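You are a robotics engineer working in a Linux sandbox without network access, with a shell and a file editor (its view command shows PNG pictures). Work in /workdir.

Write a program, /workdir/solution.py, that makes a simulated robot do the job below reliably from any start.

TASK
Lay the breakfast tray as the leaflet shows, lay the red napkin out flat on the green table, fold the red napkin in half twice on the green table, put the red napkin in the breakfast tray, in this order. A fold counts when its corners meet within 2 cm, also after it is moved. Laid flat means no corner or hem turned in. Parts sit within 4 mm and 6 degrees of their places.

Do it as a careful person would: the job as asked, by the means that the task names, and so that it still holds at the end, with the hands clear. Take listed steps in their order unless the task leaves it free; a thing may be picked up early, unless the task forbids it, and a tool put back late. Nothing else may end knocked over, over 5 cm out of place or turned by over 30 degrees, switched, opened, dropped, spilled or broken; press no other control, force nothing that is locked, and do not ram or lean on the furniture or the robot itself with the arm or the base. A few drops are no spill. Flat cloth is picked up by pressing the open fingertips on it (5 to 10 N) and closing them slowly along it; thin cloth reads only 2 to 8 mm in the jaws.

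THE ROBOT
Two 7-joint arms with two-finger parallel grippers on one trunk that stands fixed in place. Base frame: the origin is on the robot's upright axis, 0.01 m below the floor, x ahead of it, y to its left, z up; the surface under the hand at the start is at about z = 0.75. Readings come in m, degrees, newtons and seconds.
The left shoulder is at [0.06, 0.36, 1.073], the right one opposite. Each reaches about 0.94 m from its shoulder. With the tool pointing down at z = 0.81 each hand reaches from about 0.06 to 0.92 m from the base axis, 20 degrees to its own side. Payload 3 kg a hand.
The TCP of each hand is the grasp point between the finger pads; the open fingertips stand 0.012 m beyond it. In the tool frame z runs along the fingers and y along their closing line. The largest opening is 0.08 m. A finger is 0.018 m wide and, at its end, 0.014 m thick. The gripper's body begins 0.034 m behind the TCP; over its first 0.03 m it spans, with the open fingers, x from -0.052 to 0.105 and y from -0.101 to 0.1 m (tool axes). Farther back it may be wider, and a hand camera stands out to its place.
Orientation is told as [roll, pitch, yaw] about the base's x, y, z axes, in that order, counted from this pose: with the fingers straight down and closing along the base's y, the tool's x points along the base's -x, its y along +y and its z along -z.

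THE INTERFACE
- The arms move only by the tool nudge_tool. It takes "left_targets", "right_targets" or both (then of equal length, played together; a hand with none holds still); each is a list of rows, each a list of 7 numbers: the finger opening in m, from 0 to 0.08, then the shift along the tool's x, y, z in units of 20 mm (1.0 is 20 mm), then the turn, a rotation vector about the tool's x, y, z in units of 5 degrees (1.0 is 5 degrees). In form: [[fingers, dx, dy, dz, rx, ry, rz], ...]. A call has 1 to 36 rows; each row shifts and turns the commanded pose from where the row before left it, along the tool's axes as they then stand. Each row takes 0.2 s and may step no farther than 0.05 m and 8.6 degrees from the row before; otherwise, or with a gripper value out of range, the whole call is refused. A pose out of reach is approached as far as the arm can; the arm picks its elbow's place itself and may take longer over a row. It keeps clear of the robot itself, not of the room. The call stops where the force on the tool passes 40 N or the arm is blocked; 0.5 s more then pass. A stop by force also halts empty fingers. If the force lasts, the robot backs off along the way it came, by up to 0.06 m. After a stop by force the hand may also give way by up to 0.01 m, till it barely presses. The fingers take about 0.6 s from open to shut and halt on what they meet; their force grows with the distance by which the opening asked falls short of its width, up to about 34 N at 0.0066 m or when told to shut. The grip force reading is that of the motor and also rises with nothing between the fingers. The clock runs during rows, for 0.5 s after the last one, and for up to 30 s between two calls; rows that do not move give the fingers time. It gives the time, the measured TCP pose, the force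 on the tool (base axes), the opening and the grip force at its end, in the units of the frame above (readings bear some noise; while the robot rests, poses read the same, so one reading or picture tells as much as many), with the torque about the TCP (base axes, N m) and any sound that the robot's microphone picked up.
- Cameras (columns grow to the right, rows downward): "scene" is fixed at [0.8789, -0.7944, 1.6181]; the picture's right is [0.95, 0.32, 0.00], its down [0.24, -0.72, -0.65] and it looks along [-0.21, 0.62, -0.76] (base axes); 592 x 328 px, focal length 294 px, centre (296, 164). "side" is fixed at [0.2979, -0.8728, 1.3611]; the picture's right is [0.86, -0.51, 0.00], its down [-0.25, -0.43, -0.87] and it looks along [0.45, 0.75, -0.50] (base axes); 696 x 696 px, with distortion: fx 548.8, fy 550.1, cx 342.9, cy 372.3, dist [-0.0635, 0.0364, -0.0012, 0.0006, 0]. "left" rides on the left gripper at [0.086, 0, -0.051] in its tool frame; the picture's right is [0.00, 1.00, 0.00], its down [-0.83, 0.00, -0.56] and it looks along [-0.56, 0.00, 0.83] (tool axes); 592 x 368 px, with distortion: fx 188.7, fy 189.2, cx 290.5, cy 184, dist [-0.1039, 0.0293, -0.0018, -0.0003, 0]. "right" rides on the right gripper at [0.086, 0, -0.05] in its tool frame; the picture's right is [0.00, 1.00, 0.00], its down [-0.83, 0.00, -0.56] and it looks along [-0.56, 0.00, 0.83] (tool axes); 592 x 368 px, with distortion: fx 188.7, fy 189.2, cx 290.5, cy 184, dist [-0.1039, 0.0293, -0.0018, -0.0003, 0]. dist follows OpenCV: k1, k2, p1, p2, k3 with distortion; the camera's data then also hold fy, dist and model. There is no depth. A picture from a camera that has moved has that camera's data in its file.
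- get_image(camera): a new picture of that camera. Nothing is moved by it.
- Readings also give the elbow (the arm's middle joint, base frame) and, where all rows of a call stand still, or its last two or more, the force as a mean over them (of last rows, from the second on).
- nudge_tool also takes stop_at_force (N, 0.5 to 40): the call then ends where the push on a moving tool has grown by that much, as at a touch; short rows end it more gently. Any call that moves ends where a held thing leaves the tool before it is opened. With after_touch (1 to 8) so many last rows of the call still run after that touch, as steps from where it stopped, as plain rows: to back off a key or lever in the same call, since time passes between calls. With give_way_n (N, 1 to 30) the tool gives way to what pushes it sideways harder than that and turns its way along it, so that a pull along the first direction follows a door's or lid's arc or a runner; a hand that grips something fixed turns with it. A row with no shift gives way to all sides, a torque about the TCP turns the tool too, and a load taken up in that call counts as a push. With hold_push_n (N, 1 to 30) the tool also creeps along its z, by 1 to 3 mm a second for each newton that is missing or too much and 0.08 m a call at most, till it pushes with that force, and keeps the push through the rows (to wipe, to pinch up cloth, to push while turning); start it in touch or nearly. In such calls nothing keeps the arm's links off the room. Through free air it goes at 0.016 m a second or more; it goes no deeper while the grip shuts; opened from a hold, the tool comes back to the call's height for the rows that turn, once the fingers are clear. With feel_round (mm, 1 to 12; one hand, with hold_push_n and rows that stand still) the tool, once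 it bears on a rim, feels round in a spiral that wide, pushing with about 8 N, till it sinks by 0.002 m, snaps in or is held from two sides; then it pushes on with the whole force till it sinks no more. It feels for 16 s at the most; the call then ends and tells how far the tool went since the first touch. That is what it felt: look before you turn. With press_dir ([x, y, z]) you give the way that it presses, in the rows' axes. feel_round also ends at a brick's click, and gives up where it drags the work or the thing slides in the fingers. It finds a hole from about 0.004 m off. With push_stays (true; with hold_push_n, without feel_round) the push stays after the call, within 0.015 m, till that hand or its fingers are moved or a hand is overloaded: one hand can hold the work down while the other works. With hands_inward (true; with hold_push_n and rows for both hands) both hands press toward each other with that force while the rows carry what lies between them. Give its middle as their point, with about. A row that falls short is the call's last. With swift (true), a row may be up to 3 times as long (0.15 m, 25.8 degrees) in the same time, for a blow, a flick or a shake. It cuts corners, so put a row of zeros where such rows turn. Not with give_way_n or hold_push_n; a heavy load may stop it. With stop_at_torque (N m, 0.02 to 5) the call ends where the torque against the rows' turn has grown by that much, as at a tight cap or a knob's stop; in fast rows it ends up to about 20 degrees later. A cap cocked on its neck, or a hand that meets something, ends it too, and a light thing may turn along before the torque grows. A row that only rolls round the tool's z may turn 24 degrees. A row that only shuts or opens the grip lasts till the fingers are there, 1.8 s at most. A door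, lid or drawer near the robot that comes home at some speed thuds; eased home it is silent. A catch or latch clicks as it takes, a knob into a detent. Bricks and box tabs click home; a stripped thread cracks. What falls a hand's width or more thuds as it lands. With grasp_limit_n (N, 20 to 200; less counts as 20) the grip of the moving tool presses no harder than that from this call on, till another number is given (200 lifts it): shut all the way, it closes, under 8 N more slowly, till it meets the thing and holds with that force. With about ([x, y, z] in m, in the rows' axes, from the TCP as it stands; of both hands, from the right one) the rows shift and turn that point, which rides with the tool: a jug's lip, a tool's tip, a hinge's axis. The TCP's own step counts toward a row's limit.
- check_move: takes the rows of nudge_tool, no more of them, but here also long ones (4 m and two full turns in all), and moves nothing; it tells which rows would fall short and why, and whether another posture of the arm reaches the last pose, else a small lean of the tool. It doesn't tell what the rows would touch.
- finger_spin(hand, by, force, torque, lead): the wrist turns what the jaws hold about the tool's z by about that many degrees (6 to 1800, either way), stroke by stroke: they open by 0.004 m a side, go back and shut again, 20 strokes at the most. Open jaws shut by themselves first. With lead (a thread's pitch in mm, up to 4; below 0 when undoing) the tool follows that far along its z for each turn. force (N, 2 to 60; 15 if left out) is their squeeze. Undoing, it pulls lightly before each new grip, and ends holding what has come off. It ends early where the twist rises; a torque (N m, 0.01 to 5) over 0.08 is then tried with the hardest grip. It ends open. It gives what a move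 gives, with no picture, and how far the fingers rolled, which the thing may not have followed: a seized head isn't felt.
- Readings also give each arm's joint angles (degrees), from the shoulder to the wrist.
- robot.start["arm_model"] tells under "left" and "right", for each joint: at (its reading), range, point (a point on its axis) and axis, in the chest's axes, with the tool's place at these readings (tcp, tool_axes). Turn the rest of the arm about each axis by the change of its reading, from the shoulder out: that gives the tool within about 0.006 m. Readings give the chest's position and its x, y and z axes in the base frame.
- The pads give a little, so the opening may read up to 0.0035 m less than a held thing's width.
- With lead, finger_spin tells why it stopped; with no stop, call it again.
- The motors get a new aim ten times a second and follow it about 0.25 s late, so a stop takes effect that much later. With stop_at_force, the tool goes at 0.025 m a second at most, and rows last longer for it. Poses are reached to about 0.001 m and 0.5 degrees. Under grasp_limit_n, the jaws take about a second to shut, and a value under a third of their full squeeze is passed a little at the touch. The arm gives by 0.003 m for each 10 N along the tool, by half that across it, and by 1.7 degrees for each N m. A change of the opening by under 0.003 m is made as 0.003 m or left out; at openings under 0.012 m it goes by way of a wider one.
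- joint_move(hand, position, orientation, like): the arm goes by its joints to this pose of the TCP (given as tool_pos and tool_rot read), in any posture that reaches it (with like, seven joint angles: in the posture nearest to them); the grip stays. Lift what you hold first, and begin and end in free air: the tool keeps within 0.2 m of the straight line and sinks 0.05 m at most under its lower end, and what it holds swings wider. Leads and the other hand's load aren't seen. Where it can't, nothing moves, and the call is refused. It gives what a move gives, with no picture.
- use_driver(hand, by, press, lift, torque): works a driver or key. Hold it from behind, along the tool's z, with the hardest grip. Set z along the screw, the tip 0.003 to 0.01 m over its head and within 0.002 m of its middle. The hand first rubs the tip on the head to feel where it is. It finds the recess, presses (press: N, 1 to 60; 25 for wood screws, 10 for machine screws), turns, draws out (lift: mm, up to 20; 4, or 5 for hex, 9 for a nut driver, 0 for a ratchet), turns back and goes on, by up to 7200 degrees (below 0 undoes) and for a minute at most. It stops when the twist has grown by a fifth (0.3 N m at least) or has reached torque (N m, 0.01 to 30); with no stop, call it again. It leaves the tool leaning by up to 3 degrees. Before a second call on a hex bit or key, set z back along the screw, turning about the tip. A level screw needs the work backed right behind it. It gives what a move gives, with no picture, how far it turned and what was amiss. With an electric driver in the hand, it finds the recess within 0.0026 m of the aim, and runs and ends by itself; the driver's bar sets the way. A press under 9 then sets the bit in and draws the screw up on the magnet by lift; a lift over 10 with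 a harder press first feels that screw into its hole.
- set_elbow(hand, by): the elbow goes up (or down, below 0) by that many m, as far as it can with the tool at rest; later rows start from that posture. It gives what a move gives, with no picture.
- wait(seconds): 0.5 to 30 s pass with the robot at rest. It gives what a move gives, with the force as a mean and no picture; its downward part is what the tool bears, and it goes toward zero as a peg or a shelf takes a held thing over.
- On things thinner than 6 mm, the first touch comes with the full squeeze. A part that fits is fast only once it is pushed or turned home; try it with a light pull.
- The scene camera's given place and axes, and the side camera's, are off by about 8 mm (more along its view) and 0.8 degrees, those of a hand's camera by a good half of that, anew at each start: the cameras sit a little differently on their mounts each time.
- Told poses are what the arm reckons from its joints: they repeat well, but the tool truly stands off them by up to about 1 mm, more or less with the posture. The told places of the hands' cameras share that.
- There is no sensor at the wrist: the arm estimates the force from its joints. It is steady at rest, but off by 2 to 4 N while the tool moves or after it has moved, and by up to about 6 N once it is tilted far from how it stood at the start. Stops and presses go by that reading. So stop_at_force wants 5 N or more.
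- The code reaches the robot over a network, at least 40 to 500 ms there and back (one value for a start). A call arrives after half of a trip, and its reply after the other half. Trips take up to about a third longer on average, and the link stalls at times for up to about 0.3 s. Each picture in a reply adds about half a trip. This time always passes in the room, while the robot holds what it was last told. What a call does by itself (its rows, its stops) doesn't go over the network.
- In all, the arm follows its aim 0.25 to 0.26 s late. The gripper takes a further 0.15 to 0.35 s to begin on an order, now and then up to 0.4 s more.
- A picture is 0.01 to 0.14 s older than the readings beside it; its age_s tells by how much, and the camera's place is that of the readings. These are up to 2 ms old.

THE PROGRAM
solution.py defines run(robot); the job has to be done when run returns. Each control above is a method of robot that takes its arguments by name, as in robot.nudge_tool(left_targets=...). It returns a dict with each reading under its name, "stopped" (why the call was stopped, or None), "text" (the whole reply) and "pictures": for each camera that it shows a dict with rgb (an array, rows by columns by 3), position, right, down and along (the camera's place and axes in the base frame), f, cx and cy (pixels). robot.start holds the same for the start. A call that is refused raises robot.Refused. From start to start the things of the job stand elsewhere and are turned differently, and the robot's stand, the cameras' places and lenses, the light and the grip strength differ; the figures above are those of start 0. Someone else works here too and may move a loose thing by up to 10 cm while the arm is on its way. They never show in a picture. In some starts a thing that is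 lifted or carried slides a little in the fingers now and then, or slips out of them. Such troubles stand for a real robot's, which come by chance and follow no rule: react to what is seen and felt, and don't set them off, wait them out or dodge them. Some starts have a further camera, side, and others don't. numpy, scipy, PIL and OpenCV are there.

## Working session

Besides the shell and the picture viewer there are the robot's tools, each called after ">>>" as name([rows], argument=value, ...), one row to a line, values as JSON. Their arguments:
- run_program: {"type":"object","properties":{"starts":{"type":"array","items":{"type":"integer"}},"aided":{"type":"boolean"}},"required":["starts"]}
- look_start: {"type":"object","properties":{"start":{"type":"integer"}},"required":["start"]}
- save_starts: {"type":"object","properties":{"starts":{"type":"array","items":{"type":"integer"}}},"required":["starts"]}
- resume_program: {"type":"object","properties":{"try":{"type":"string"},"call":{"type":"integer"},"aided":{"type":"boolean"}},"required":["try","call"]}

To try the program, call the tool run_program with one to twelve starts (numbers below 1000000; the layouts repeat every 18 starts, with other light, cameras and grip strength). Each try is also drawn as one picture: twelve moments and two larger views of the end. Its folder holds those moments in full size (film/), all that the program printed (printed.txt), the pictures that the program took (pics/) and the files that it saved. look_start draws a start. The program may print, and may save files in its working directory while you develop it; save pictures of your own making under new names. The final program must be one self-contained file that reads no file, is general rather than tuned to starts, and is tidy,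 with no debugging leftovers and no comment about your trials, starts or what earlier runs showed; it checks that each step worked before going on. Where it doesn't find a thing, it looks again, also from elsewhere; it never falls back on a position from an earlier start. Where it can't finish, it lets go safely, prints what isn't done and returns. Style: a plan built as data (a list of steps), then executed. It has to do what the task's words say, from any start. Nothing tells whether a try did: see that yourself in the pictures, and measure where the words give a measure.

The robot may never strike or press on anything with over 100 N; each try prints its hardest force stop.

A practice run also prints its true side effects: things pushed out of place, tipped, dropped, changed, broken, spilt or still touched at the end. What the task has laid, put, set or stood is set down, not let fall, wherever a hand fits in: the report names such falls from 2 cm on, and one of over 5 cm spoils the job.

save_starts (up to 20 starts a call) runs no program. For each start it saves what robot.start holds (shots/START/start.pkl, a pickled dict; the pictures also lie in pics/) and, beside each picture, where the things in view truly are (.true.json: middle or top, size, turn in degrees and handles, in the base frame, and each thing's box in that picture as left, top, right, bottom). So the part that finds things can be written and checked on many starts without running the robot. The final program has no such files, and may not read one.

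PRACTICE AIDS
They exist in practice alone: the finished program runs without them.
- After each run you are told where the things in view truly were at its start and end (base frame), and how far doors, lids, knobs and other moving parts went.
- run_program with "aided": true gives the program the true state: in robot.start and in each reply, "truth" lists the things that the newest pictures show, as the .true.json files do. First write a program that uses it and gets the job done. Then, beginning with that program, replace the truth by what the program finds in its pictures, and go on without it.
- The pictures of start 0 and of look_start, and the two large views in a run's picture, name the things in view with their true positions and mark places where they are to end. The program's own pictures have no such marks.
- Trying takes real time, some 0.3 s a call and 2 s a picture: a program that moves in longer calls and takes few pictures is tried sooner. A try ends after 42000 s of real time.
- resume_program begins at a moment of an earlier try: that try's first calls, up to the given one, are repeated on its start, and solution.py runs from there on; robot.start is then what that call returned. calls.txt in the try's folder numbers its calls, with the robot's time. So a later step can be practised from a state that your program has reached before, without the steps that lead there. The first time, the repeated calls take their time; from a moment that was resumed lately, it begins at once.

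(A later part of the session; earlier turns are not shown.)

```bash
cd /workdir && cat src/90_napkin.py src/95_plan.py
```

```text
# ---------------------------------------------------------------- spreading the napkin

NARROW_GAP, WIDE_GAP = 0.048, 0.066
ALMOST_OPEN = 0.85
BY_A_HEM = Drape(0.36, 0.37, 0.39, 0.04, 0, [face_to_face(0.33, -90), side_by_side(-0.165), side_by_side(0.165)])
BY_A_DIAGONAL = Drape(0.29, 0.48, 0.32, 0.05, 0, [])
BY_A_CORNER = Drape(0.46, 0.2, 0.47, 0.03, 0, [])
SHAKING_HEIGHT = 0.42


def hem_likeness(first, second):
    """How much two corners of the outline look like the ends of one hem, from 0 to 1."""
    ends = [a.squareness * (1 + 2 * np.exp(-(angle_between(a.sides, b.point - a.point).min() / 18) ** 2))
            for a, b in ((first, second), (second, first))]
    return (sum(ends) + 4 * np.exp(-((norm(first.point - second.point) - NAPKIN) / 0.13) ** 2)) / 10


def count_near(point, others):
    return sum(norm(p[:2] - point[:2]) < 0.09 for p in others)


def has_room(bench, hand, pinch):
    """Whether the hand gets to this pinch on the table or in the tray's bed, clear of other things."""
    tips = placed(tool_frame(pinch.pose), finger_points(pinch.gap))
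    return (bench.room(hand, pinch.pose) > 0 and bench.within_edges(tips).min() > 0.002
            and bench.clearance(tips) > -TRAY_FLOOR - 0.004
            and norm(bench.arms.outward(hand, pinch.pose)) > LOW_RANGE[0] - 0.03)


def corner_pinches(bench, sheet, hand, corner, toward, turn):
    """The pinches of a corner after which the hand can turn that much, each with its cost, the best first.

    Narrow jaws take the top layer alone. They open wider where they close aslant to the weave or have missed.
    """
    side = min(corner.sides, key=lambda direction: angle_between(direction, toward))
    options = []
    for askew in range(0, 360, 15):
        gap = min(NARROW_GAP + 0.006 * (count_near(corner.point, bench.tried) + (20 < askew % 90 < 70)), WIDE_GAP)
        yaw = wrapped(bearing(side) + 90 + askew, MIDDLE_YAW[hand])
        site = sheet.pinch_site(corner.point, yaw, gap) if abs(yaw + turn - MIDDLE_YAW[hand]) < 115 else None
        if site is None:
            continue
        still = np.sign((site - corner.point) @ heading(yaw + 90))
        pinch = Pinch(bench.reaching(hand, at_height(site, bench.top + FINGERTIP), yaw), gap, still)
        costs = [0.04 * (askew % 180 > 0 and corner.squareness > SQUARE_ENOUGH / 2), abs(wrapped(askew, 0, 180)) / 2000,
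                 norm(site - corner.point), 2 * max(EASY_RANGE[0] - norm(bench.arms.outward(hand, site)), 0),
                 abs(yaw + turn) / 20000, abs(pinch.pose[4]) / 600, 0.02 * bench.times_tried(pinch.pose)]
        if has_room(bench, hand, pinch):
            options.append((sum(costs), pinch))
    return sorted(options, key=lambda option: option[0])


def promise(bench, pair):
    """How well a lift by these two corners should go, given what has been tried."""
    return hem_likeness(*pair) - 0.06 * sum(count_near(corner.point, bench.tried + bench.last_held) for corner in pair)


def lanes_for_hems(bench):
    """The best lanes for laying the napkin by a hem, away from the robot and toward it."""
    facings = bearing(bench.table[:, 0]) + np.arange(-30, 21, 10)
    return [find_lanes(bench, side_by_side(0), BY_A_HEM, facings + way)[0][1] for way in (0, 180)]


def turn_on_table(bench, sheet, turn):
    """Press on the napkin with both hands and turn it, on the way to where it has most room; tells if they could."""
    shift = np.mean(lanes_for_hems(bench), axis=0)[:2] - sheet.middle[:2]
    for share, askew in product((1, 0.7), (0, -15, 15)):
        presses = {}
        for hand, side in SIDE.items():
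            outward = side * heading(90 - share * turn / 2 + askew)
            for distance in np.arange(0.06, 0.15, 0.01):
                press = Pinch(pose(sheet.middle + distance * outward + FINGERTIP * UP, bearing(-outward)), 0.02, 0)
                if sheet.chart.read(sheet.depth, press.pose[:3]) > 0.028 and has_room(bench, hand, press):
                    presses[hand] = press
        if len(presses) < 2:
            continue
        hands = Lift(bench, presses, 0)
        start = hands.place
        goal = start + [*np.clip(shift, -0.06, 0.06), 0, share * turn, 0]
        if hands.fits(start, goal):
            hands.get_ready(ELBOW_OUT)
            if hands.can_pass(start, goal):
                motions = [level_frame(place[:3], place[3]) @ level_frame(-start[:3])
                           for place in np.linspace(start, goal, 8)[1:]]
                hands.press_and_slide(dict.fromkeys(HANDS, motions))
                for poses in bench.tried, bench.last_held:
                    poses[:] = [carried(p, motions[-1]) for p in poses]
                return True
    return False


def bring_hem_round(bench, sheet):
    """Turn the napkin till its most promising hem can be lifted; gives its outline.

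    The far hem is laid with the longest run, so a near one goes there, too, once it has been laid in vain.
    """
    def turn_for(pair):
        across = np.cross(pair[0].point - pair[1].point, UP)
        turn = -bearing(across * np.sign(across @ (pair[0].point - sheet.middle)))
        in_vain = sheet.openness > ALMOST_OPEN and all(count_near(corner.point, bench.last_held) for corner in pair)
        return np.clip(turn, -80, 80) if 50 < abs(turn) <= (180 if in_vain else 130) else 0

    for _ in range(2):
        best = max(combinations(sheet.corners, 2), default=None,
                   key=lambda pair: promise(bench, pair) - 0.04 * bool(turn_for(pair)))
        if not (best and hem_likeness(*best) > 0.55 and turn_for(best) and turn_on_table(bench, sheet, turn_for(best))):
            break
        sheet = look_at_napkin(bench)
    return sheet


def lifts_by_two_corners(bench, sheet, turn_over):
    """Lifts by two corners of the outline that lie about side by side, the most promising first.

    The held hem leads, unless the napkin is to be turned over. A mere bundle is not laid close to the near edge.
    """
    pairs = [(a, b) for a, b in product(sheet.corners, repeat=2)
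             if norm(a.point - b.point) > 0.2 and abs(bearing(a.point - b.point) - 90) < 60]
    away, toward = lanes_for_hems(bench)
    for left, right in sorted(pairs, key=lambda pair: -promise(bench, pair))[:8]:
        ahead = bearing(left.point - right.point) - 90
        behind_hem = (sheet.middle - left.point) @ heading(ahead)
        taut = hem_likeness(left, right) > 0.6 and abs(norm(left.point - right.point) - NAPKIN) < 0.018
        is_near = behind_hem > (0.02 if bench.within_edges(toward[:3]) > 0.12 else 0.08)
        lane = toward if is_near != turn_over else away
        turn = wrapped(lane[3], 0, 180) - ahead
        options = product(corner_pinches(bench, sheet, "left", left, right.point - left.point, turn)[:12],
                          corner_pinches(bench, sheet, "right", right, left.point - right.point, turn)[:12])
        lifts = (Lift(bench, {"left": a, "right": b}, lane[3] - turn)
                 for (_, a), (_, b) in sorted(options, key=lambda pair: pair[0][0] + pair[1][0]))
        for lift in islice((lift for lift in lifts if lift.span() > LEAST_SPAN and lift.fits(lift.place)), 2):
            length = NAPKIN + FINGERTIP - abs((lift.place[:3] - left.point) @ heading(ahead))
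            drape = BY_A_HEM._replace(length=length, run=length)
            if lift.fits(*way_up(lift, lane), *descent(lane, drape)):
                yield lift, lane, drape, taut


def way_up(lift, lane):
    return behind(lift.place, 0, 0.3), behind(lane, 0.17, SHAKING_HEIGHT)


def hang_by_two_corners(bench, lift, lane, drape, taut):
    """Lift the napkin, shake it out unless it hangs taut, and lay it down with a long run if there is room for one."""
    lift.take()
    times = {hand: count_near(pinch.pose, bench.last_held) + 1 + (bench.arms.opening(hand) > ONE_LAYER_READS)
             for hand, pinch in lift.pinches.items()}
    lift.lead(*way_up(lift, lane), speed=0.2)
    span = lift.span()
    if not taut:
        lift.shake(-0.08 * UP)
        lift.check()
        lift.stretch()
        lift.shake(-0.09 * bench.table[:3, 0])
    hanging = BY_A_DIAGONAL if lift.span() + 2 * drape.length > 2.9 * NAPKIN else drape
    for way in ways_to_lay(bench, lift.stance(), hanging, [lane[3]]):
        if lift.can_pass(*descent(*way)):
            lane, drape = way
            break
    else:
        lift.set_apart(span)
    lift.lay(behind(lane, SPLAY, drape.height), drape._replace(run=drape.run - SPLAY), 0.15)
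    lift.let_go_of_hem()
    lift.rise()
    bench.tried, bench.last_held = [], [bench.arms.aim[hand] for hand in HANDS for _ in range(times[hand])]


def hang_by_one_corner(bench, sheet):
    """Lift the napkin by one point and lay it across the table at full length: its far tip is then a corner."""
    options = []
    for hand in HANDS:
        stance = {hand: pose([0, 0, 0], MIDDLE_YAW[hand])}
        tightness, lane = find_lanes(bench, stance, BY_A_CORNER, (-105, -90, -75, 75, 90, 105))[0]
        options += [(cost - 0.02 * corner.squareness + 0.05 * tightness, hand, pinch, lane) for corner in sheet.corners
                    for cost, pinch in corner_pinches(bench, sheet, hand, corner, sheet.middle - corner.point, 0)]
    if not options:
        raise Setback("no hand can take the napkin where it lies")
    _, hand, pinch, lane = min(options, key=lambda option: option[0])
    lift = Lift(bench, {hand: pinch}, lane[3] + pinch.pose[5] - MIDDLE_YAW[hand])
    lift.get_ready(ELBOW_UP)
    lift.take()
    lift.lead(behind(lift.place, 0, 0.3), behind(lane, 0.25, 0.53), speed=0.2)
    lift.shake(-0.1 * UP)
    lift.check()
    lift.lay(lane, BY_A_CORNER, 0.17)
    lift.push_over()
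    bench.tried, bench.last_held, bench.outcomes = [], [], []


def uncover(bench, part):
    """Lift the napkin off the part and lay it back toward its own middle."""
    sheet, hidden = Sheet(bench, bench.views), at_height(bench.parts[part][:3, 3], bench.top)
    away = unit(sheet.middle - hidden)
    beside = [Corner(hidden + distance * away, [away], 0) for distance in (0.08, 0.1, 0.12)]
    bench.note_heights()
    options = [(cost + norm(spot.point - hidden), hand, pinch) for spot, hand in product(beside, HANDS)
               for cost, pinch in corner_pinches(bench, sheet, hand, spot, away, 0)]
    if options:
        _, hand, pinch = min(options, key=lambda option: option[0])
        lift = Lift(bench, {hand: pinch._replace(still=0)}, bearing(away))
        lift.get_ready(ELBOW_UP)
        lift.take()
        lift.lead(behind(lift.place, 0, 0.12), behind(lift.place, -0.08, 0.12), behind(lift.place, -0.12, 0.05),
                  speed=0.06)
        lift.push_over()


def shake_out(bench, sheet):
    """Lift the napkin by two corners, or by one where that isn't possible or has not opened it for long.

    If it has often come out almost flat, it is turned over: a corner that curls under then curls up.
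    """
    bench.outcomes.append(sheet.openness > ALMOST_OPEN)
    if len(bench.outcomes) < 10 or any(bench.outcomes[-10:]):
        sheet = bring_hem_round(bench, sheet)
        turn_over = bench.outcomes[-1] and sum(bench.outcomes) % 6 == 5
        for lift, lane, drape, taut in islice(lifts_by_two_corners(bench, sheet, turn_over), 5):
            lift.get_ready(ELBOW_UP)
            if lift.can_pass(*way_up(lift, lane), *descent(lane, drape)):
                return hang_by_two_corners(bench, lift, lane, drape, taut)
    hang_by_one_corner(bench, sheet)


def pressing(bench, hand, point, inward, stroke):
    """Shut fingertips on the cloth, as near to the point as they can stand and then go outward by the stroke."""
    for inset, yaw in product(np.arange(0, 0.11, 0.015), (90, 45, 0)):
        site = at_height(point + inset * inward, bench.top + FINGERTIP)
        end = Pinch(bench.reaching(hand, site, bearing(bench.table[:, 0]) - SIDE[hand] * yaw), 0.0, 0)
        start = end._replace(pose=carried(end.pose, level_frame(stroke * inward)))
        if has_room(bench, hand, end) and has_room(bench, hand, start):
            return start
    return None


def pull_taut(bench, ends, slack):
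    """Hold one end down and stroke this much slack out toward the other, which has more room; tells if it could."""
    off_things = bench.chart.distance_to(bench.fixed > 0)
    fixed, loose = sorted(ends, key=lambda end: min(bench.within_edges(end), bench.chart.read(off_things, end),
                                                    end[0] - EASY_RANGE[0] + 0.05))
    way = unit(loose - fixed)
    holder, stroker = HANDS if way[1] < 0 else HANDS[::-1]
    presses = {holder: pressing(bench, holder, fixed + 0.03 * way, way, 0),
               stroker: pressing(bench, stroker, loose - max(0.015, 0.03 - slack) * way, -way, slack)}
    if any(press is None for press in presses.values()):
        return False
    hands = Lift(bench, presses, 0)
    hands.get_ready(ELBOW_OUT)
    if not hands.can_pass(hands.place):
        return False
    hands.press_and_slide({holder: [np.eye(4)], stroker: [level_frame(slack * way)]})
    return True


def smooth_out(bench):
    """Pull an almost open napkin along its shorter diagonal till it lies flat and square; gives its outline."""
    pulled = np.zeros(2)
    for pulls_left in range(4, -1, -1):
        sheet = look_at_napkin(bench)
        corners, _, tips, stray, bluntness = sheet.quadrangle(0)
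        ends = corners if stray < 0.012 else tips
        diagonals = norm(ends[:2] - ends[2:])
        shorter = diagonals.argmin()
        slack = (diagonals.max() if is_flat(sheet) else DIAGONAL + 0.008) - diagonals[shorter]
        helps = (sheet.openness > ALMOST_OPEN and bluntness.max() < 0.02 and 0.007 < slack < 0.06
                 and abs(diagonals[shorter] - pulled[shorter]) > 0.003)
        if not (helps and pulls_left and pull_taut(bench, ends[shorter::2], slack)):
            break
        pulled[shorter] = diagonals[shorter]
    return sheet


def spread_napkin(bench):
    """Hang the napkin from its corners, lay it down and smooth it, till it lies flat where it can be folded."""
    bench.map_table(bench.look_around(STANDPOINTS[0]))
    for _ in range(8):
        sheet = smooth_out(bench)
        leeway = np.interp(sum(bench.outcomes), (4, 10), (0, 0.004))
        if is_flat(sheet, leeway) and any(lifts_to_fold(bench, sheet, FIRST_FOLD)):
            bench.tried, bench.outcomes = [], []
            return
        shake_out(bench, sheet)
    raise Setback("the napkin does not lie flat")


# ---------------------------------------------------------------- folding the napkin

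# A fold halves the napkin's length. The first one is laid askew, so that the hands can stand
# one behind the other for the second without the arms meeting.
Fold = namedtuple("Fold", "width gap closing drape facings")
FIRST_FOLD = Fold(NAPKIN, 0.052, Lift.close, Drape(0.185, 0.37, 0.31, 0.028, 55, [face_to_face(0.15, 0)]),
                  (-48, -56, -64, 116, 124, 132))
SECOND_FOLD = Fold(NAPKIN / 2, OPEN, Lift.gather, Drape(0.175, 0.26, 0.31, 0.028, 55, [{"right": pose([0, 0, 0], 60)}]),
                   (0, 180))
HEM_INSET, CREASE_INSET = 0.018, 0.011
FOLDING_HEIGHT = 0.21


def lifts_to_fold(bench, sheet, fold):
    """Lifts by both ends of the line that the fold is to lie on, with their lanes; the roomiest first.

    The half with a curled corner goes in front, so that it ends underneath. After a miss, the fingers shift a little.
    """
    yaw, doubled = bearing(bench.table[:, 0]), fold.width < NAPKIN
    quadrangle = sheet.quadrangle(wrapped(bench.creases[0] + 90, yaw, 180) if doubled else yaw)
    if not is_rectangle(quadrangle, NAPKIN, fold.width, 0.02):
        return
    ends = dict(zip(HANDS, quadrangle.corners.reshape(2, 2, 3).mean(axis=1)))
    ahead = bearing(ends["left"] - ends["right"]) - 90
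    pinches, aside = {}, (0, 0.003, -0.003)[len(bench.tried) % 3] * heading(ahead)
    for hand in HANDS:
        inward = unit(ends[other(hand)] - ends[hand])
        on_crease = doubled and inward @ heading(bench.creases[0]) < 0
        inset = np.median((sheet.edge[norm(sheet.edge - ends[hand]) < 0.05] - ends[hand]) @ inward)
        site = ends[hand] + (inset + (CREASE_INSET if on_crease else HEM_INSET)) * inward + aside
        reads = (ONE_LAYER_READS if doubled and not on_crease else CLOTH_READS[0], STALLED_READS)
        pinches[hand] = Pinch(pose(at_height(site, bench.top + FINGERTIP), bearing(inward)), fold.gap, 0, reads)
        if not has_room(bench, hand, pinches[hand]):
            return
    ways = ways_to_lay(bench, Lift(bench, pinches, ahead).stance(), fold.drape, yaw + np.array(fold.facings))
    if quadrangle.bluntness.max() > 0.008:
        curled_side = 0 if quadrangle.bluntness.argmax() in (0, 3) else 180
        ways.sort(key=lambda way: abs(wrapped(way[0][3] - yaw - curled_side)) > 90)
    for share, (lane, drape) in product((1, 0.7, 0.4), ways):
        lane = lane * [1, 1, 1, 1, share]
        lift = Lift(bench, pinches, ahead + lane[3] - wrapped(lane[3], yaw, 180))
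        if lift.fits(behind(lift.place, 0, FOLDING_HEIGHT), *descent(lane, drape)):
            yield lift, lane, drape


def fold_napkin(bench, fold):
    """Raise the napkin by its middle line, so that the halves come together, and lay it down doubled."""
    sheet = look_at_napkin(bench)
    for lift, *_ in islice(lifts_to_fold(bench, sheet, fold), 1):
        lift.get_ready(ELBOW_OUT)
        sheet = lift.look_closely(sheet)
    for lift, lane, drape in lifts_to_fold(bench, sheet, fold):
        if lift.can_pass(behind(lift.place, 0, FOLDING_HEIGHT), *descent(lane, drape)):
            break
    else:
        shake_out(bench, look_at_napkin(bench))
        raise Undone("the napkin does not lie ready for this fold")
    lift.take(fold.closing)
    bench.creases = lane[3] + np.r_[0, bench.creases[0] - lift.place[3]]
    lift.lead(behind(lift.place, 0, FOLDING_HEIGHT), speed=0.1)
    lift.lay(lane, drape, 0.08)
    lift.check()
    lift.push_over()
    bench.tried, bench.last_held = [], list(bench.arms.aim.values()) * 2


def judge_fold(bench, sheet, fold):
    """Where corners do not meet, one layer stands out, and the outline is larger than half of what it was."""
    _, sides, _, stray, _ = sheet.quadrangle(bench.creases[0])
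    excess = (sides - [NAPKIN / 2, fold.width] * 2) / np.sqrt([1, 2 * fold.width / NAPKIN] * 2)
    if abs(excess).max() > 0.0105 or stray > 0.013:
        raise Undone("the fold is askew")


def check_fold(bench, fold):
    judge_fold(bench, look_at_napkin(bench), fold)


def straighten(bench):
    """Pull the once folded napkin out to its length, if a pinch has left a ridge in it."""
    ends = look_at_napkin(bench).quadrangle(bench.creases[0]).corners.reshape(2, 2, 3).mean(axis=1)
    slack = NAPKIN + 0.008 - norm(ends[0] - ends[1])
    if len(bench.tried) > 2 or slack > 0.1 or slack > 0.016 and not pull_taut(bench, ends, slack):
        raise Undone("the folded napkin is rumpled")


# ---------------------------------------------------------------- putting the napkin in the tray

PACKET_REACH = 0.13
TIP_LENGTH = 0.021


def packet_frame(bench, sheet):
    """The twice folded napkin's frame: under its middle, x toward the tip in which the creases meet."""
    quadrangle = sheet.quadrangle(bench.creases[0])
    if not is_rectangle(quadrangle, NAPKIN / 2, NAPKIN / 2, 0.04):
        raise Undone("the napkin is no longer neatly folded")
    middle = bench.napkin = at_height(quadrangle.corners.mean(axis=0), bench.top)
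    tip = max(quadrangle.corners, key=lambda corner: corner @ sum(map(heading, bench.creases)))
    return level_frame(middle, bearing(tip - middle))


def look_down(bench, where):
    """Look straight down on this frame with the right hand's camera."""
    yaw = bearing(bench.tray[:, 0]) + 45
    bench.arms.gap["right"] = OPEN
    bench.send("right", pose(at_height(where[:3, 3], bench.top + 0.2) + 0.055 * heading(yaw), yaw, 20))
    return [bench.arms.look("right")]


def slide_packet(bench, packet, *goals):
    """Press on the middle of the folded napkin, which holds its layers together, and slide it through these frames."""
    def comfort(hand):
        stretches = [norm(bench.arms.outward(hand, where[:3, 3])) for where in (packet, *goals)]
        return min(min(stretches) - EASY_RANGE[0], EASY_RANGE[1] - max(stretches), 0.05) - 0.03 * SIDE[hand]

    hand, turn = max(HANDS, key=comfort), bearing((goals[-1] @ inverse(packet))[:, 0])
    press = Lift(bench, {hand: Pinch(pose(packet[:3, 3] + UP * FINGERTIP, MIDDLE_YAW[hand] - turn / 2), OPEN)}, 0)
    press.get_ready(ELBOW_OUT)
    press.press_and_slide({hand: [goal @ inverse(packet) for goal in goals]})
    bench.creases, bench.napkin = bench.creases + turn, goals[-1][:3, 3]


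def comb_corners(bench):
    """Slide the folded napkin's loose corners out over the table's edge and back, so that none stays tucked under."""
    def room_on_way(spot):
        return bench.chart.read(off_things, np.linspace(packet[:3, 3], spot[:3, 3], 5)[1:]).min()

    packet = packet_frame(bench, look_at_napkin(bench))
    off_things = bench.chart.distance_to(bench.fixed > 0)
    spot = max((bench.table @ level_frame([PACKET_REACH + 0.02 - bench.table_half[0], along, 0])
                for along in np.arange(-0.3, 0.3, 0.02)), key=room_on_way)
    slide_packet(bench, packet, spot, spot @ level_frame([-0.02 - PACKET_REACH / 2, 0, 0]), spot)


def draw_over_rim(bench, sheet, entered):
    """Take the folded napkin's tip, where all layers hang together, from both sides and draw it low into the tray."""
    way = bearing(entered[:, 0])
    edge = placed(inverse(entered), sheet.edge)
    along = edge[:, 0].max() - TIP_LENGTH
    across = edge[edge[:, 0] > along - 0.01, 1]
    site = at_height(placed(entered, [along, (across.min() + across.max()) / 2, 0]), bench.top + FINGERTIP)
    lift = Lift(bench, {"right": Pinch(pose(site, way + 180), OPEN)}, way)
    lift.get_ready(ELBOW_OUT)
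    lift.take(Lift.nip)
    end = np.r_[placed(entered, [PACKET_REACH - TIP_LENGTH - 0.005, 0, 0])[:2], TRAY_FLOOR + 0.022, way, 0]
    left = norm((end - lift.place)[:2])
    lift.lead(behind(lift.place, 0, 0.04), behind(end, 0.8 * left, 0.065), behind(end, 0.45 * left, 0.065),
              behind(end, 0.15 * left, 0.045), end, speed=0.05)
    lift.check()
    bench.arms.jaws({"right": OPEN}, 4)
    lift.rise()


def by_the_bed(bench, inward=0.0, aside=0.0, turn=0.0):
    """A frame near the middle of the tray's bed; its x points the way that the napkin comes in."""
    return bench.tray @ level_frame([TRAY_BED[0], 0, 0], -90) @ level_frame([inward, aside, 0], turn)


def put_napkin_in_tray(bench):
    """Slide the folded napkin up to the tray, draw it in tip first and turn it square, so that no layer hangs free."""
    packet = packet_frame(bench, look_at_napkin(bench))
    bench.follow_tray(look_down(bench, by_the_bed(bench)))
    progress = (inverse(by_the_bed(bench)) @ packet)[0, 3]
    if progress < -TRAY_HALF[1] - NAPKIN / 4:
        waiting = by_the_bed(bench, -TRAY_HALF[1] - 0.04 - PACKET_REACH, -0.01)
        slide_packet(bench, packet, waiting)
        packet = waiting
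    if progress < -0.04:
        draw_over_rim(bench, Sheet(bench, look_down(bench, packet)), by_the_bed(bench, -0.01, -0.01))
    for _ in range(3):
        sheet = Sheet(bench, look_down(bench, by_the_bed(bench)), TRAY_FLOOR)
        bench.follow_tray(sheet.views)
        packet = packet_frame(bench, sheet)
        if abs(placed(inverse(by_the_bed(bench)), sheet.edge)[:, :2]).max() < TRAY_HALF[1]:
            return judge_fold(bench, sheet, SECOND_FOLD)
        goal = by_the_bed(bench, turn=45)
        turn = bearing((goal @ inverse(packet))[:, 0])
        slide_packet(bench, packet, packet @ level_frame([0, 0, 0], 0.7 * turn), goal)
    raise Undone("the napkin does not lie within the tray")


# ---------------------------------------------------------------- the plan

# After a setback, the work goes on so many steps back.
Step = namedtuple("Step", "name action arguments attempts back", defaults=[0])

PLAN = [
    Step("find the table and the tray", Bench.get_bearings, (), 3),
    Step("stand the juice glass in the tray", lay_part, (GLASS, 0), 10),
    Step("stand the egg cup in the tray", lay_part, (CUP, 1), 10),
    Step("stand the honey jar in the tray", lay_part, (JAR, 2), 10),
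    Step("stand the salt shaker in the tray", lay_part, (SHAKER, 3), 10),
    Step("set the egg in its cup", lay_part, (EGG, CUP), 10),
    Step("chart the cleared table", Bench.survey, (STANDPOINTS[0],), 3),
    Step("lay the napkin out flat", spread_napkin, (), 100),
    Step("fold the napkin in half", fold_napkin, (FIRST_FOLD,), 30, back=1),
    Step("check the first fold", check_fold, (FIRST_FOLD,), 30),
    Step("straighten the folded napkin", straighten, (), 50),
    Step("fold the napkin in half again", fold_napkin, (SECOND_FOLD,), 40, back=1),
    Step("check the second fold", check_fold, (SECOND_FOLD,), 30),
    Step("comb the napkin's corners out", comb_corners, (), 30),
    Step("check the folded napkin", check_fold, (SECOND_FOLD,), 30),
    Step("put the napkin in the tray", put_napkin_in_tray, (), 20),
]
PATIENCE = 14000


def free_hands(bench):
    """Set down whatever the hands still hold, open them and raise them clear."""
    arms = bench.arms
    if bench.table is None:
        return
    arms.rest(1.0)
    holding = [hand for hand in HANDS if arms.gap[hand] == 0 and arms.opening(hand) > 0.001]
    if holding and bench.napkin is not None:
        middle = np.mean([arms.aim[hand][:3] for hand in holding], axis=0)
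        if middle[2] > bench.top + OVER_THINGS:
            arms.follow({hand: [arms.aim[hand] + np.r_[(bench.napkin - middle)[:2], 0, 0, 0, 0]] for hand in holding}, 0.1)
    if holding:
        arms.follow({hand: [at_height(arms.aim[hand], min(arms.aim[hand][2], bench.top + 0.04))] for hand in holding},
                    0.025, stop_at_force=8)
    shut = [hand for hand in HANDS if arms.gap[hand] == 0]
    if shut:
        arms.jaws({hand: min(arms.opening(hand) + 0.025, OPEN) for hand in shut}, 3)
    arms.follow({hand: [bench.aloft(hand, arms.aim[hand], OVER_THINGS)] for hand in HANDS}, 0.1)


def run(robot):
    bench = Bench(robot)
    attempts, current = [0] * len(PLAN), 0
    while current < len(PLAN) and attempts[current] < PLAN[current].attempts and bench.arms.state["time_s"] < PATIENCE:
        step = PLAN[current]
        attempts[current] += 1
        try:
            step.action(bench, *step.arguments)
            current += 1
        except (Setback, robot.Refused) as trouble:
            print(f"{step.name}: {trouble}")
            free_hands(bench)
            if isinstance(trouble, Blocked) and bench.heights is not None:
                bench.untangle()
            current -= step.back
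            if isinstance(trouble, Undone):
                current = [step.action for step in PLAN].index(spread_napkin)
    if bench.table is not None:
        bench.arms.follow({hand: bench.route(hand, bench.parked(hand), OVER_THINGS) for hand in HANDS}, 0.24)
    for step in PLAN[current:]:
        print("not done:", step.name)
```

```bash
cd /workdir && cat dev/e18.py dev/e19.py dev/x.py dev/debug.py dev/cd.py build.sh
```

```text
def slide_on_table(bench, sheet, motion):
    turn = bearing(motion[:, 0])
    for askew in (0, -15, 15, -30, 30, -45, 45):
        presses = {}
        for hand, side in SIDE.items():
            outward = side * heading(90 - turn / 2 + askew)
            for distance in np.arange(0.06, 0.15, 0.01):
                press = Pinch(pose(sheet.middle + distance * outward + FINGERTIP * UP, bearing(-outward)), 0.02, 0)
                if sheet.chart.read(sheet.depth, press.pose[:3]) > 0.028 and has_room(bench, hand, press):
                    presses[hand] = press
        if len(presses) < 2:
            continue
        hands = Lift(bench, presses, 0)
        start = hands.place
        goal = np.r_[placed(motion, start[:3]), turn, 0]
        if hands.span() > 0.19 and hands.fits(start, goal):
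            hands.get_ready(ELBOW_OUT)
            if hands.can_pass(start, goal):
                motions = [level_frame(place[:3], place[3]) @ level_frame(-start[:3]) for place in np.linspace(start, goal, 8)[1:]]
                log('T0 slide', askew, round(turn), hands.span())
                hands.press_and_slide(dict.fromkeys(HANDS, motions))
                return True
    return False
def strip_frame(b, sheet):
    f, half = sheet.chart.rectangle(sheet.mask)
    q = sheet.quadrangle(wrapped(bearing(f[:, 0]) + 90, 0, 180)); c = q.corners
    return level_frame(at_height((c[1] + c[2]) / 2, b.top), bearing(c[0] + c[3] - c[1] - c[2])), q
def run(robot):
    P = variant(); b = restored(robot, P.get('src', '034_start7')); a = b.arms
    b.room = lambda h, p: a.ease(h, p) + .02
    b.map_table(b.look_around(STANDPOINTS[0]))
    sheet = look_at_napkin(b); f, q = strip_frame(b, sheet)
    y0 = np.clip(-b.table[1, 3], -.05, .2)
    E = b.table @ level_frame([-b.table_half[0], y0, 0])
    log('T1', inframe(f), rel(), E[:3, 3])
    slide_on_table(b, sheet, E @ level_frame([-P['over'], 0, 0]) @ inverse(f))
    sheet = look_at_napkin(b); f, q = strip_frame(b, sheet)
    log('T1', inframe(E), rel(), (placed(inverse(E), q.corners) * 1e3).round().tolist(), joints(b))
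    shot(b, 'scene'); shot(b, 'left'); shot(b, 'right')
run = spied(run)
def slanted(hand, point, ahead, rho, psi=0):
    return tipped(pose(point, ahead - SIDE[hand] * (90 + psi)), heading(ahead - SIDE[hand] * psi), rho)
def by_pad(hand, p, gap, depth, finger):
    return np.r_[p[:3] - tool_frame(p)[:3, :3] @ [0, finger * SIDE[hand] * gap / 2, FINGERTIP - depth], p[3:]]
def run(robot):
    P = variant(); b = restored(robot, P.get('src', '034_start7')); a = b.arms
    y0 = P.get('y0', np.clip(-b.table[1, 3], -.05, .2)); E = b.table @ level_frame([-b.table_half[0] + P.get('dx', 0), y0, 0]); ahead = bearing(E[:, 0])
    W = P.get('W', .091); far = P.get('far', .351); D = P.get('D', .016); lat = P.get('lat', .02)
    def note(tag, cams=HANDS, off=0):
        for c in cams: zoom(b, c, np.s_[190:315, int(215 - off * SIDE[c]):int(365 - off * SIDE[c])]) if c in HANDS else shot(b, c)
        log('T1', tag, inframe(E), gaps(b), joints(b) if P.get('j') else '')
    def pad(h, x, z, rho, g=80):
        pt = placed(E, [x / 1e3, SIDE[h] * (W - lat), z / 1e3])
        for r in np.arange(rho, -1, -.5):
            p = by_pad(h, slanted(h, pt, ahead, r), g / 1e3, 0, -1); B = placed(tool_frame(p), box((-0.019, 0.019), (-0.104, 0.104), (-0.09, -0.034), 0.008))
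            if np.maximum(B[:, 0] - P.get('slab', .165), B[:, 2] - P.get('slabz', .744)).min() > 0: break
        if placed(tool_frame(p), [0, SIDE[h] * g / 2e3, FINGERTIP])[2] < b.top + .003: return pad(h, x, z + .5, rho, g)
        pad.r = r
        return p
    def glide(w0, w1, n):
        ws = np.linspace(w0, w1, n + 1); T = {}
        for h in HANDS:
            ps = [a.aim[h]] + [a.unwound(h, pad(h, *w)) for w in ws[1:]]; R = np.array(a.rows(h, ps)); R[:, 0] = ws[1:, 3] / 1e3; T[h + '_targets'] = R.tolist(); a.aim[h] = ps[-1]; a.gap[h] = w1[3] / 1e3
        a.state = robot.nudge_tool(**T, grasp_limit_n=SQUEEZE)
    a.gap.update(dict.fromkeys(HANDS, OPEN))
    a.move({h: [pose(placed(E, [.1, SIDE[h] * max(W, .15), .15]), ahead - SIDE[h] * 90)] for h in HANDS})
    for h in HANDS:
        p = pad(h, -20, 100, 45) + [0, SIDE[h] * .02 * (W < .1), 0, 0, 0, 0]
        a.state = robot.joint_move(hand=h, position=p[:3].tolist(), orientation=p[3:].tolist(), like=[10, 30, 40, 156, -120, 60, 70]); a.aim[h] = a.measured(h)
    w0 = P['legs'][0]; a.move({h: [pad(h, *w0)] for h in HANDS}, .12)
    for *w, n, pic in P['legs'][1:]:
        glide(w0, w, n); w0 = w
        if pic: note('r%d' % pad.r, off=w[3])
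    if P.get('stop'): return
    start = {h: placed(inverse(E), placed(tool_frame(a.aim[h]), [0, 0, FINGERTIP])) for h in HANDS}; rho = {h: angle_between(tool_frame(a.aim[h])[:3, 2], -UP) for h in HANDS}
    zend, rend = P.get('zend', .012), P.get('rend', 20)
    def arc(h, t):
        x0, x1 = start[h][0], far - D - P.get('more', .004); k = P.get('round', .4)
        u = k * (1 - np.cos(np.pi * t)) / 2 + (1 - k) * t; v = k * np.sin(np.pi * t) + (1 - k) * (1 - abs(2 * t - 1))
        base = start[h][2] + (zend - start[h][2]) * t
        pt = placed(E, [x0 + (x1 - x0) * u, start[h][1] + SIDE[h] * P.get('taut', 0) * min(4 * t, 1), base + (P.get('apex', .15) - base) * v])
        return by_pad(h, slanted(h, pt, ahead, np.interp(t, (0, .35, .7, 1), (rho[h], 0, 0, -rend))), 0, 0, 0)
    ts = np.linspace(0, 1, 17)
    a.move({h: [arc(h, t) for t in ts[1:9]] for h in HANDS}, .08); note('apex', ())
    a.move({h: [arc(h, t) for t in ts[9:]] for h in HANDS}, .08); note('down', ('right',))
    g2 = .016
    a.jaws(dict.fromkeys(HANDS, g2), 5, 0, {h: SIDE[h] * g2 / 2 for h in HANDS}); note('open', ())
    a.move({h: [a.aim[h] + np.r_[P.get('off', .035) * heading(ahead), 0, 0, 0]] for h in HANDS}, .04); note('off', ('right',))
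    a.move({h: [pose(a.aim[h][:3] + [-.08, SIDE[h] * .05, .2], -SIDE[h] * 90)] for h in HANDS}, .2)
    log('T2', inframe(E), rel())
run = spied(run)
import json
def variant():
    q = json.load(open('/workdir/dev/queue.json')); json.dump(q[1:], open('/workdir/dev/queue.json', 'w')); log('VARIANT', q[0]); return q[0]
def zoom(b, cam='right', box=np.s_[90:340, 140:440]):
    im = np.array(b.robot.get_image(camera=cam)['pictures'][cam]['rgb'], np.float32)[box]
    im = 255 * np.clip(im / np.percentile(im, 99), 0, 1) ** .7
    cv2.imwrite(f'shot_{Spy.me.n:04d}.png', cv2.resize(im, (360, 300), interpolation=cv2.INTER_CUBIC).clip(0, 255).astype(np.uint8)[..., ::-1])
def joints(b): return [np.round(b.arms.state[h + '_joint angles']).astype(int).tolist() for h in HANDS]

# ======== development only ========
import pickle, time, traceback
np.set_printoptions(precision=4, suppress=True, linewidth=200)
TRUE = dict(zip(PARTS, ['blue juice glass', 'white egg cup', 'small honey jar', 'salt shaker', 'white egg']))
JOINTS = []
class Spy:
    me = None
    def __init__(s, robot):
        s.r = robot; s.start = robot.start; s.Refused = robot.Refused; s.n = 0; s.t = 0; s.truth = {}; Spy.me = s; s.last = None; s.pics = {}; s.f = open('log.txt', 'w'); s.t0 = time.time()
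    def __getattr__(s, name):
        def call(**kw):
            r = getattr(s.r, name)(**kw); s.n += 1
            if 'time_s' in r: s.t = r['time_s']; s.last = r; JOINTS.append((s.n, {k: r[k] for k in r if k.endswith(('angles', 'elbow', 'tool_pos', 'tool_rot', '_force', 'gap'))}))
            for t in r.get('truth') or []: s.truth[t['name'] + ('_top' if 'top' in t else '')] = t
            ex = [l for l in r['text'].split('\n') if not l.startswith(('left_', 'right_', 'chest', 'time_s', 'left joints', 'right joints', 'taken', 'stops so far', 'hardest press')) and 'as much as was asked' not in l]
            if ex and name != 'check_move': log('  !', name, str(ex)[:260])
            if name == 'check_move': s.checked = r['text']
            if name == 'get_image':
                c = kw['camera']; s.pics[s.n] = dict({k: v for k, v in r['pictures'][c].items() if k != 'rgb'}, cam=c, truth=dict(s.truth), read={k: v for k, v in (s.last or {}).items() if k not in ('text', 'truth', 'pictures')})
            return r
        return call
def log(*a):
    __import__('builtins').print(f'[{Spy.me.n} {Spy.me.t:.0f}s]', *a, file=Spy.me.f, flush=True)
def true_frame(part):
    t = Spy.me.truth.get(TRUE[part])
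    return None if t is None else level_frame(t['centre'], t['yaw'] - 90, t['tilt'])
def fr(f): return None if f is None else f'{(f[:3, 3] * 1e3).round(1)} tilt {angle_between(f[:3, 2], UP):.1f}@{bearing(f[:, 2]):.0f}'
def trace(name, after=None, before=None, owner=None):
    fn = getattr(owner, name) if owner else globals()[name]
    def w(*a, **k):
        if before: log(name, '>', before(*a, **k))
        try: r = fn(*a, **k)
        except Setback as e:
            if not getattr(e, 'seen', 0): log('SETBACK in', name, e); e.seen = 1
            raise
        if after: log(name, after(r, *a, **k))
        return r
    setattr(owner, name, w) if owner else globals().__setitem__(name, w)
def true_held(b, hand, part):
    t = true_frame(part)
    return None if t is None else inverse(tool_frame(b.arms.measured(hand))) @ t
trace('locate', lambda r, b, p: (p.name, [q.name[:5] for q in b.parts], fr(b.parts[p]), fr(true_frame(p))))
trace('uncover', lambda r, b, p: p.name)
trace('make_room', lambda r, b, p: p.name)
trace('plan_transfer', lambda r, b, p, g: r and (r.hand, round(float(r.cost), 1), r.take.round(3).tolist(), r.give.round(3).tolist(), 'direct' if r.goal is g else 'relay'))
trace('pick_up', lambda r, b, h, p, t: (fr(r), fr(true_held(b, h, p)), b.arms.opening(h)))
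trace('check_hold', lambda r, b, h, p, held, v: ('same' if r is held else 'SLID ' + fr(r), fr(true_held(b, h, p)), b.arms.opening(h)))
trace('touch', lambda r, a, h, g, *x: (r, ((a.measured(h) - g)[:3] * 1e3).round(1).tolist(), a.force(h).tolist()), owner=Arms)
trace('seen_in_seat', lambda r, b, p, pl, h: ('goal', fr(seat(b, p, pl)), 'seen', fr(r), 'true', fr(true_frame(p))))
trace('lay_part')
BENCH = []
_init = Bench.__init__
def _keep(self, robot): _init(self, robot); BENCH.append(self)
Bench.__init__ = _keep
def spied(fn):
    def run(robot):
        spy = Spy(robot)
        try: fn(spy)
        except Exception as e: type(e).__name__ == 'TimeUp' or log(traceback.format_exc()) or __import__('builtins').print(traceback.format_exc()[-200:])
        finally:
            b = BENCH[-1]
            log('END real', round(time.time() - spy.t0))
            pickle.dump(dict(joints=JOINTS, pics=spy.pics, mount={h: (m.told, m.error) for h, m in b.arms.mount.items()}, table=b.table, half=b.table_half, tray=b.tray), open('data.pkl', 'wb'))
    return run
import os
def tp(b, x, y, z=0.0): return placed(b.table, [x, y, z])
def intab(b, p): return (placed(inverse(b.table), p) * 1e3).round().astype(int).tolist()
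def own(): return np.array(Spy.me.truth['red napkin']['own_corners'])
def face(): o = own(); return '+' if np.cross(o[1] - o[0], o[2] - o[1])[2] > 0 else '-'
def nap(b):
    t = Spy.me.truth.get('red napkin')
    return t and (intab(b, t['own_corners']), t['lies_open'], round((t['top_z'] - b.top) * 1e3))
def gaps(b): return [round(b.arms.opening(h) * 1e3, 1) for h in HANDS]
def hands(b): return [(h[0], intab(b, b.arms.measured(h)[:3]), round(b.arms.opening(h) * 1e3, 1), b.arms.force(h).round().tolist()) for h in HANDS]
def snap(b, cam='scene'):
    b.robot.get_image(camera=cam); log('snap', nap(b), hands(b))
_sheet = Sheet.__init__
def _sheet2(self, b, views, *a):
    _sheet(self, b, views, *a)
    c = self.chart; im = c.rgb.astype(np.uint8).copy()
    def cell(p): return tuple(int(q) for q in np.round(c.cells(p))[::-1])
    for p in self.edge[::3]: cv2.circle(im, cell(p), 0, (255, 255, 0), -1)
    for q in self.corners: cv2.circle(im, cell(q.point), 5 + int(6 * q.squareness), (0, 255, 255), 1)
    if 'red napkin' in Spy.me.truth:
        for p, col in zip(own(), [(255, 255, 255), (0, 0, 255), (0, 0, 0), (255, 0, 255)]): cv2.circle(im, cell(p), 3, col, -1)
    b.pic = (im, cell, Spy.me.n); save_top(b)
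    q = self.quadrangle(0); log('sheet', (q.sides * 1e3).round().astype(int), round(q.stray * 1e3), nap(b))
def save_top(b):
    im = b.pic[0][15:325, 30:][::-1, ::-1].copy()
    cv2.putText(im, f'{b.pic[2]}', (44, 34), 0, 0.6, (255, 255, 255), 1)
    cv2.imwrite(f'top_{b.pic[2]:04d}.png', im[..., ::-1])
Sheet.__init__ = _sheet2
def restored(robot, src):
    b = Bench(robot); D = pickle.load(open(f'/workdir/runs/{src}/data.pkl', 'rb'))
    for h in HANDS: b.arms.mount[h].error = D['mount'][h][1]
    b.table, b.table_half, b.tray = D['table'], D['half'], D['tray']
    return b
def rel():
    if 'red napkin' not in Spy.me.truth: return None
    o = own(); return (norm(o[:, None] - o) * 1e3).round().astype(int)[np.triu_indices(4, 1)].tolist()
def inlift(l):
    if 'red napkin' not in Spy.me.truth: return None
    return (placed(inverse(level_frame([*l.place[:2], l.bench.top], l.place[3])), own()) * 1e3).round().astype(int).tolist()
def shot(b, cam):
    im = np.array(b.robot.get_image(camera=cam)['pictures'][cam]['rgb'], np.uint8)
    im = cv2.resize(im, (500, 500))[120:420, 100:460] if cam == 'side' else im[20:320, 110:470] if cam == 'scene' else cv2.resize(im[:340, 86:494], (360, 300))
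    cv2.imwrite(f'shot_{Spy.me.n:04d}.png', im[..., ::-1])
def swivel(b):
    out = []
    for h in HANDS:
        s = b.arms.shoulder[h]; d = b.arms.measured(h)[:3] - s
        out.append(int(SIDE[h] * (np.array(b.arms.state[h + '_elbow']) - s) @ heading(bearing(d) + 90) * 100))
    return out
_take = Lift.take
def _take2(l, *a, **k):
    b = l.bench; n0 = len(b.tried)
    ok = False
    try: _take(l, *a, **k); ok = True
    finally:
        for h, p in l.pinches.items():
            miss = not ok and any(q is p.pose for q in b.tried[n0:])
            log('PINCH', h[0], 'gap', p.gap, 'MISS' if miss else round(b.arms.opening(h) * 1e3, 1), intab(b, p.pose[:3])[:2], 'yaw', round(p.pose[5]), 'lean', round(p.pose[4]), 'sw', swivel(b)[h == 'right'])
            if hasattr(b, 'pic'): cv2.line(b.pic[0], *[b.pic[1](p.pose[:3] + k * p.gap / 2 * heading(p.pose[5] + 90)) for k in (1, -1)], (0, 0, 0) if miss else (255, 255, 255), 2)
        if hasattr(b, 'pic'): save_top(b)
Lift.take = _take2
trace('stretch', lambda r, l: round(l.span(), 3), owner=Lift)
trace('lay', lambda r, l, lane, d, *a: (intab(l.bench, lane[:3])[:2], round(lane[3]), 'run%d' % round(1e3 * (d.run - d.length)), gaps(l.bench), inlift(l)), owner=Lift)
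trace('let_go_of_hem', lambda r, l, *a: inlift(l), owner=Lift)
trace('push_over', lambda r, l: inlift(l), owner=Lift)
_cf = Arms.can_follow
def _cf2(a, paths):
    r = _cf(a, paths)
    if not r: log('CANNOT', getattr(Spy.me, 'checked', '')[:330].replace('\n', ' '))
    return r
Arms.can_follow = _cf2
trace('packet_frame', lambda r, b, s: ('PACKET', rel()))
trace('free_hands')
def print(*a): log('PRINT', *a)
def retrace():
    PLAN[:] = [s._replace(action=globals().get(s.action.__name__, s.action)) for s in PLAN]
def closeup(b, h, pt, yaw, z=.05):
    b.arms.gap[h] = OPEN
    b.travel({h: pose(at_height(pt, b.top + z) + .02 * heading(yaw), yaw)}, .08); shot(b, h)
class TimeUp(Exception): pass
def time_limit(seconds):
    look = globals()['look_at_napkin']
    def limited(b):
        s = look(b)
        if Spy.me.t > seconds or os.path.exists('/workdir/dev/STOP'): raise TimeUp
        return s
    globals()['look_at_napkin'] = limited
def inframe(f): return (placed(inverse(f), own()) * 1e3).round().astype(int).tolist()
#!/bin/sh
# build.sh [extra dev files]: concatenates src/*.py (+ dev files) into solution.py
cd /workdir && cat src/*.py "$@" > solution.py && cat src/*.py dev/debug.py > lib.py && python3 -m py_compile solution.py
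```

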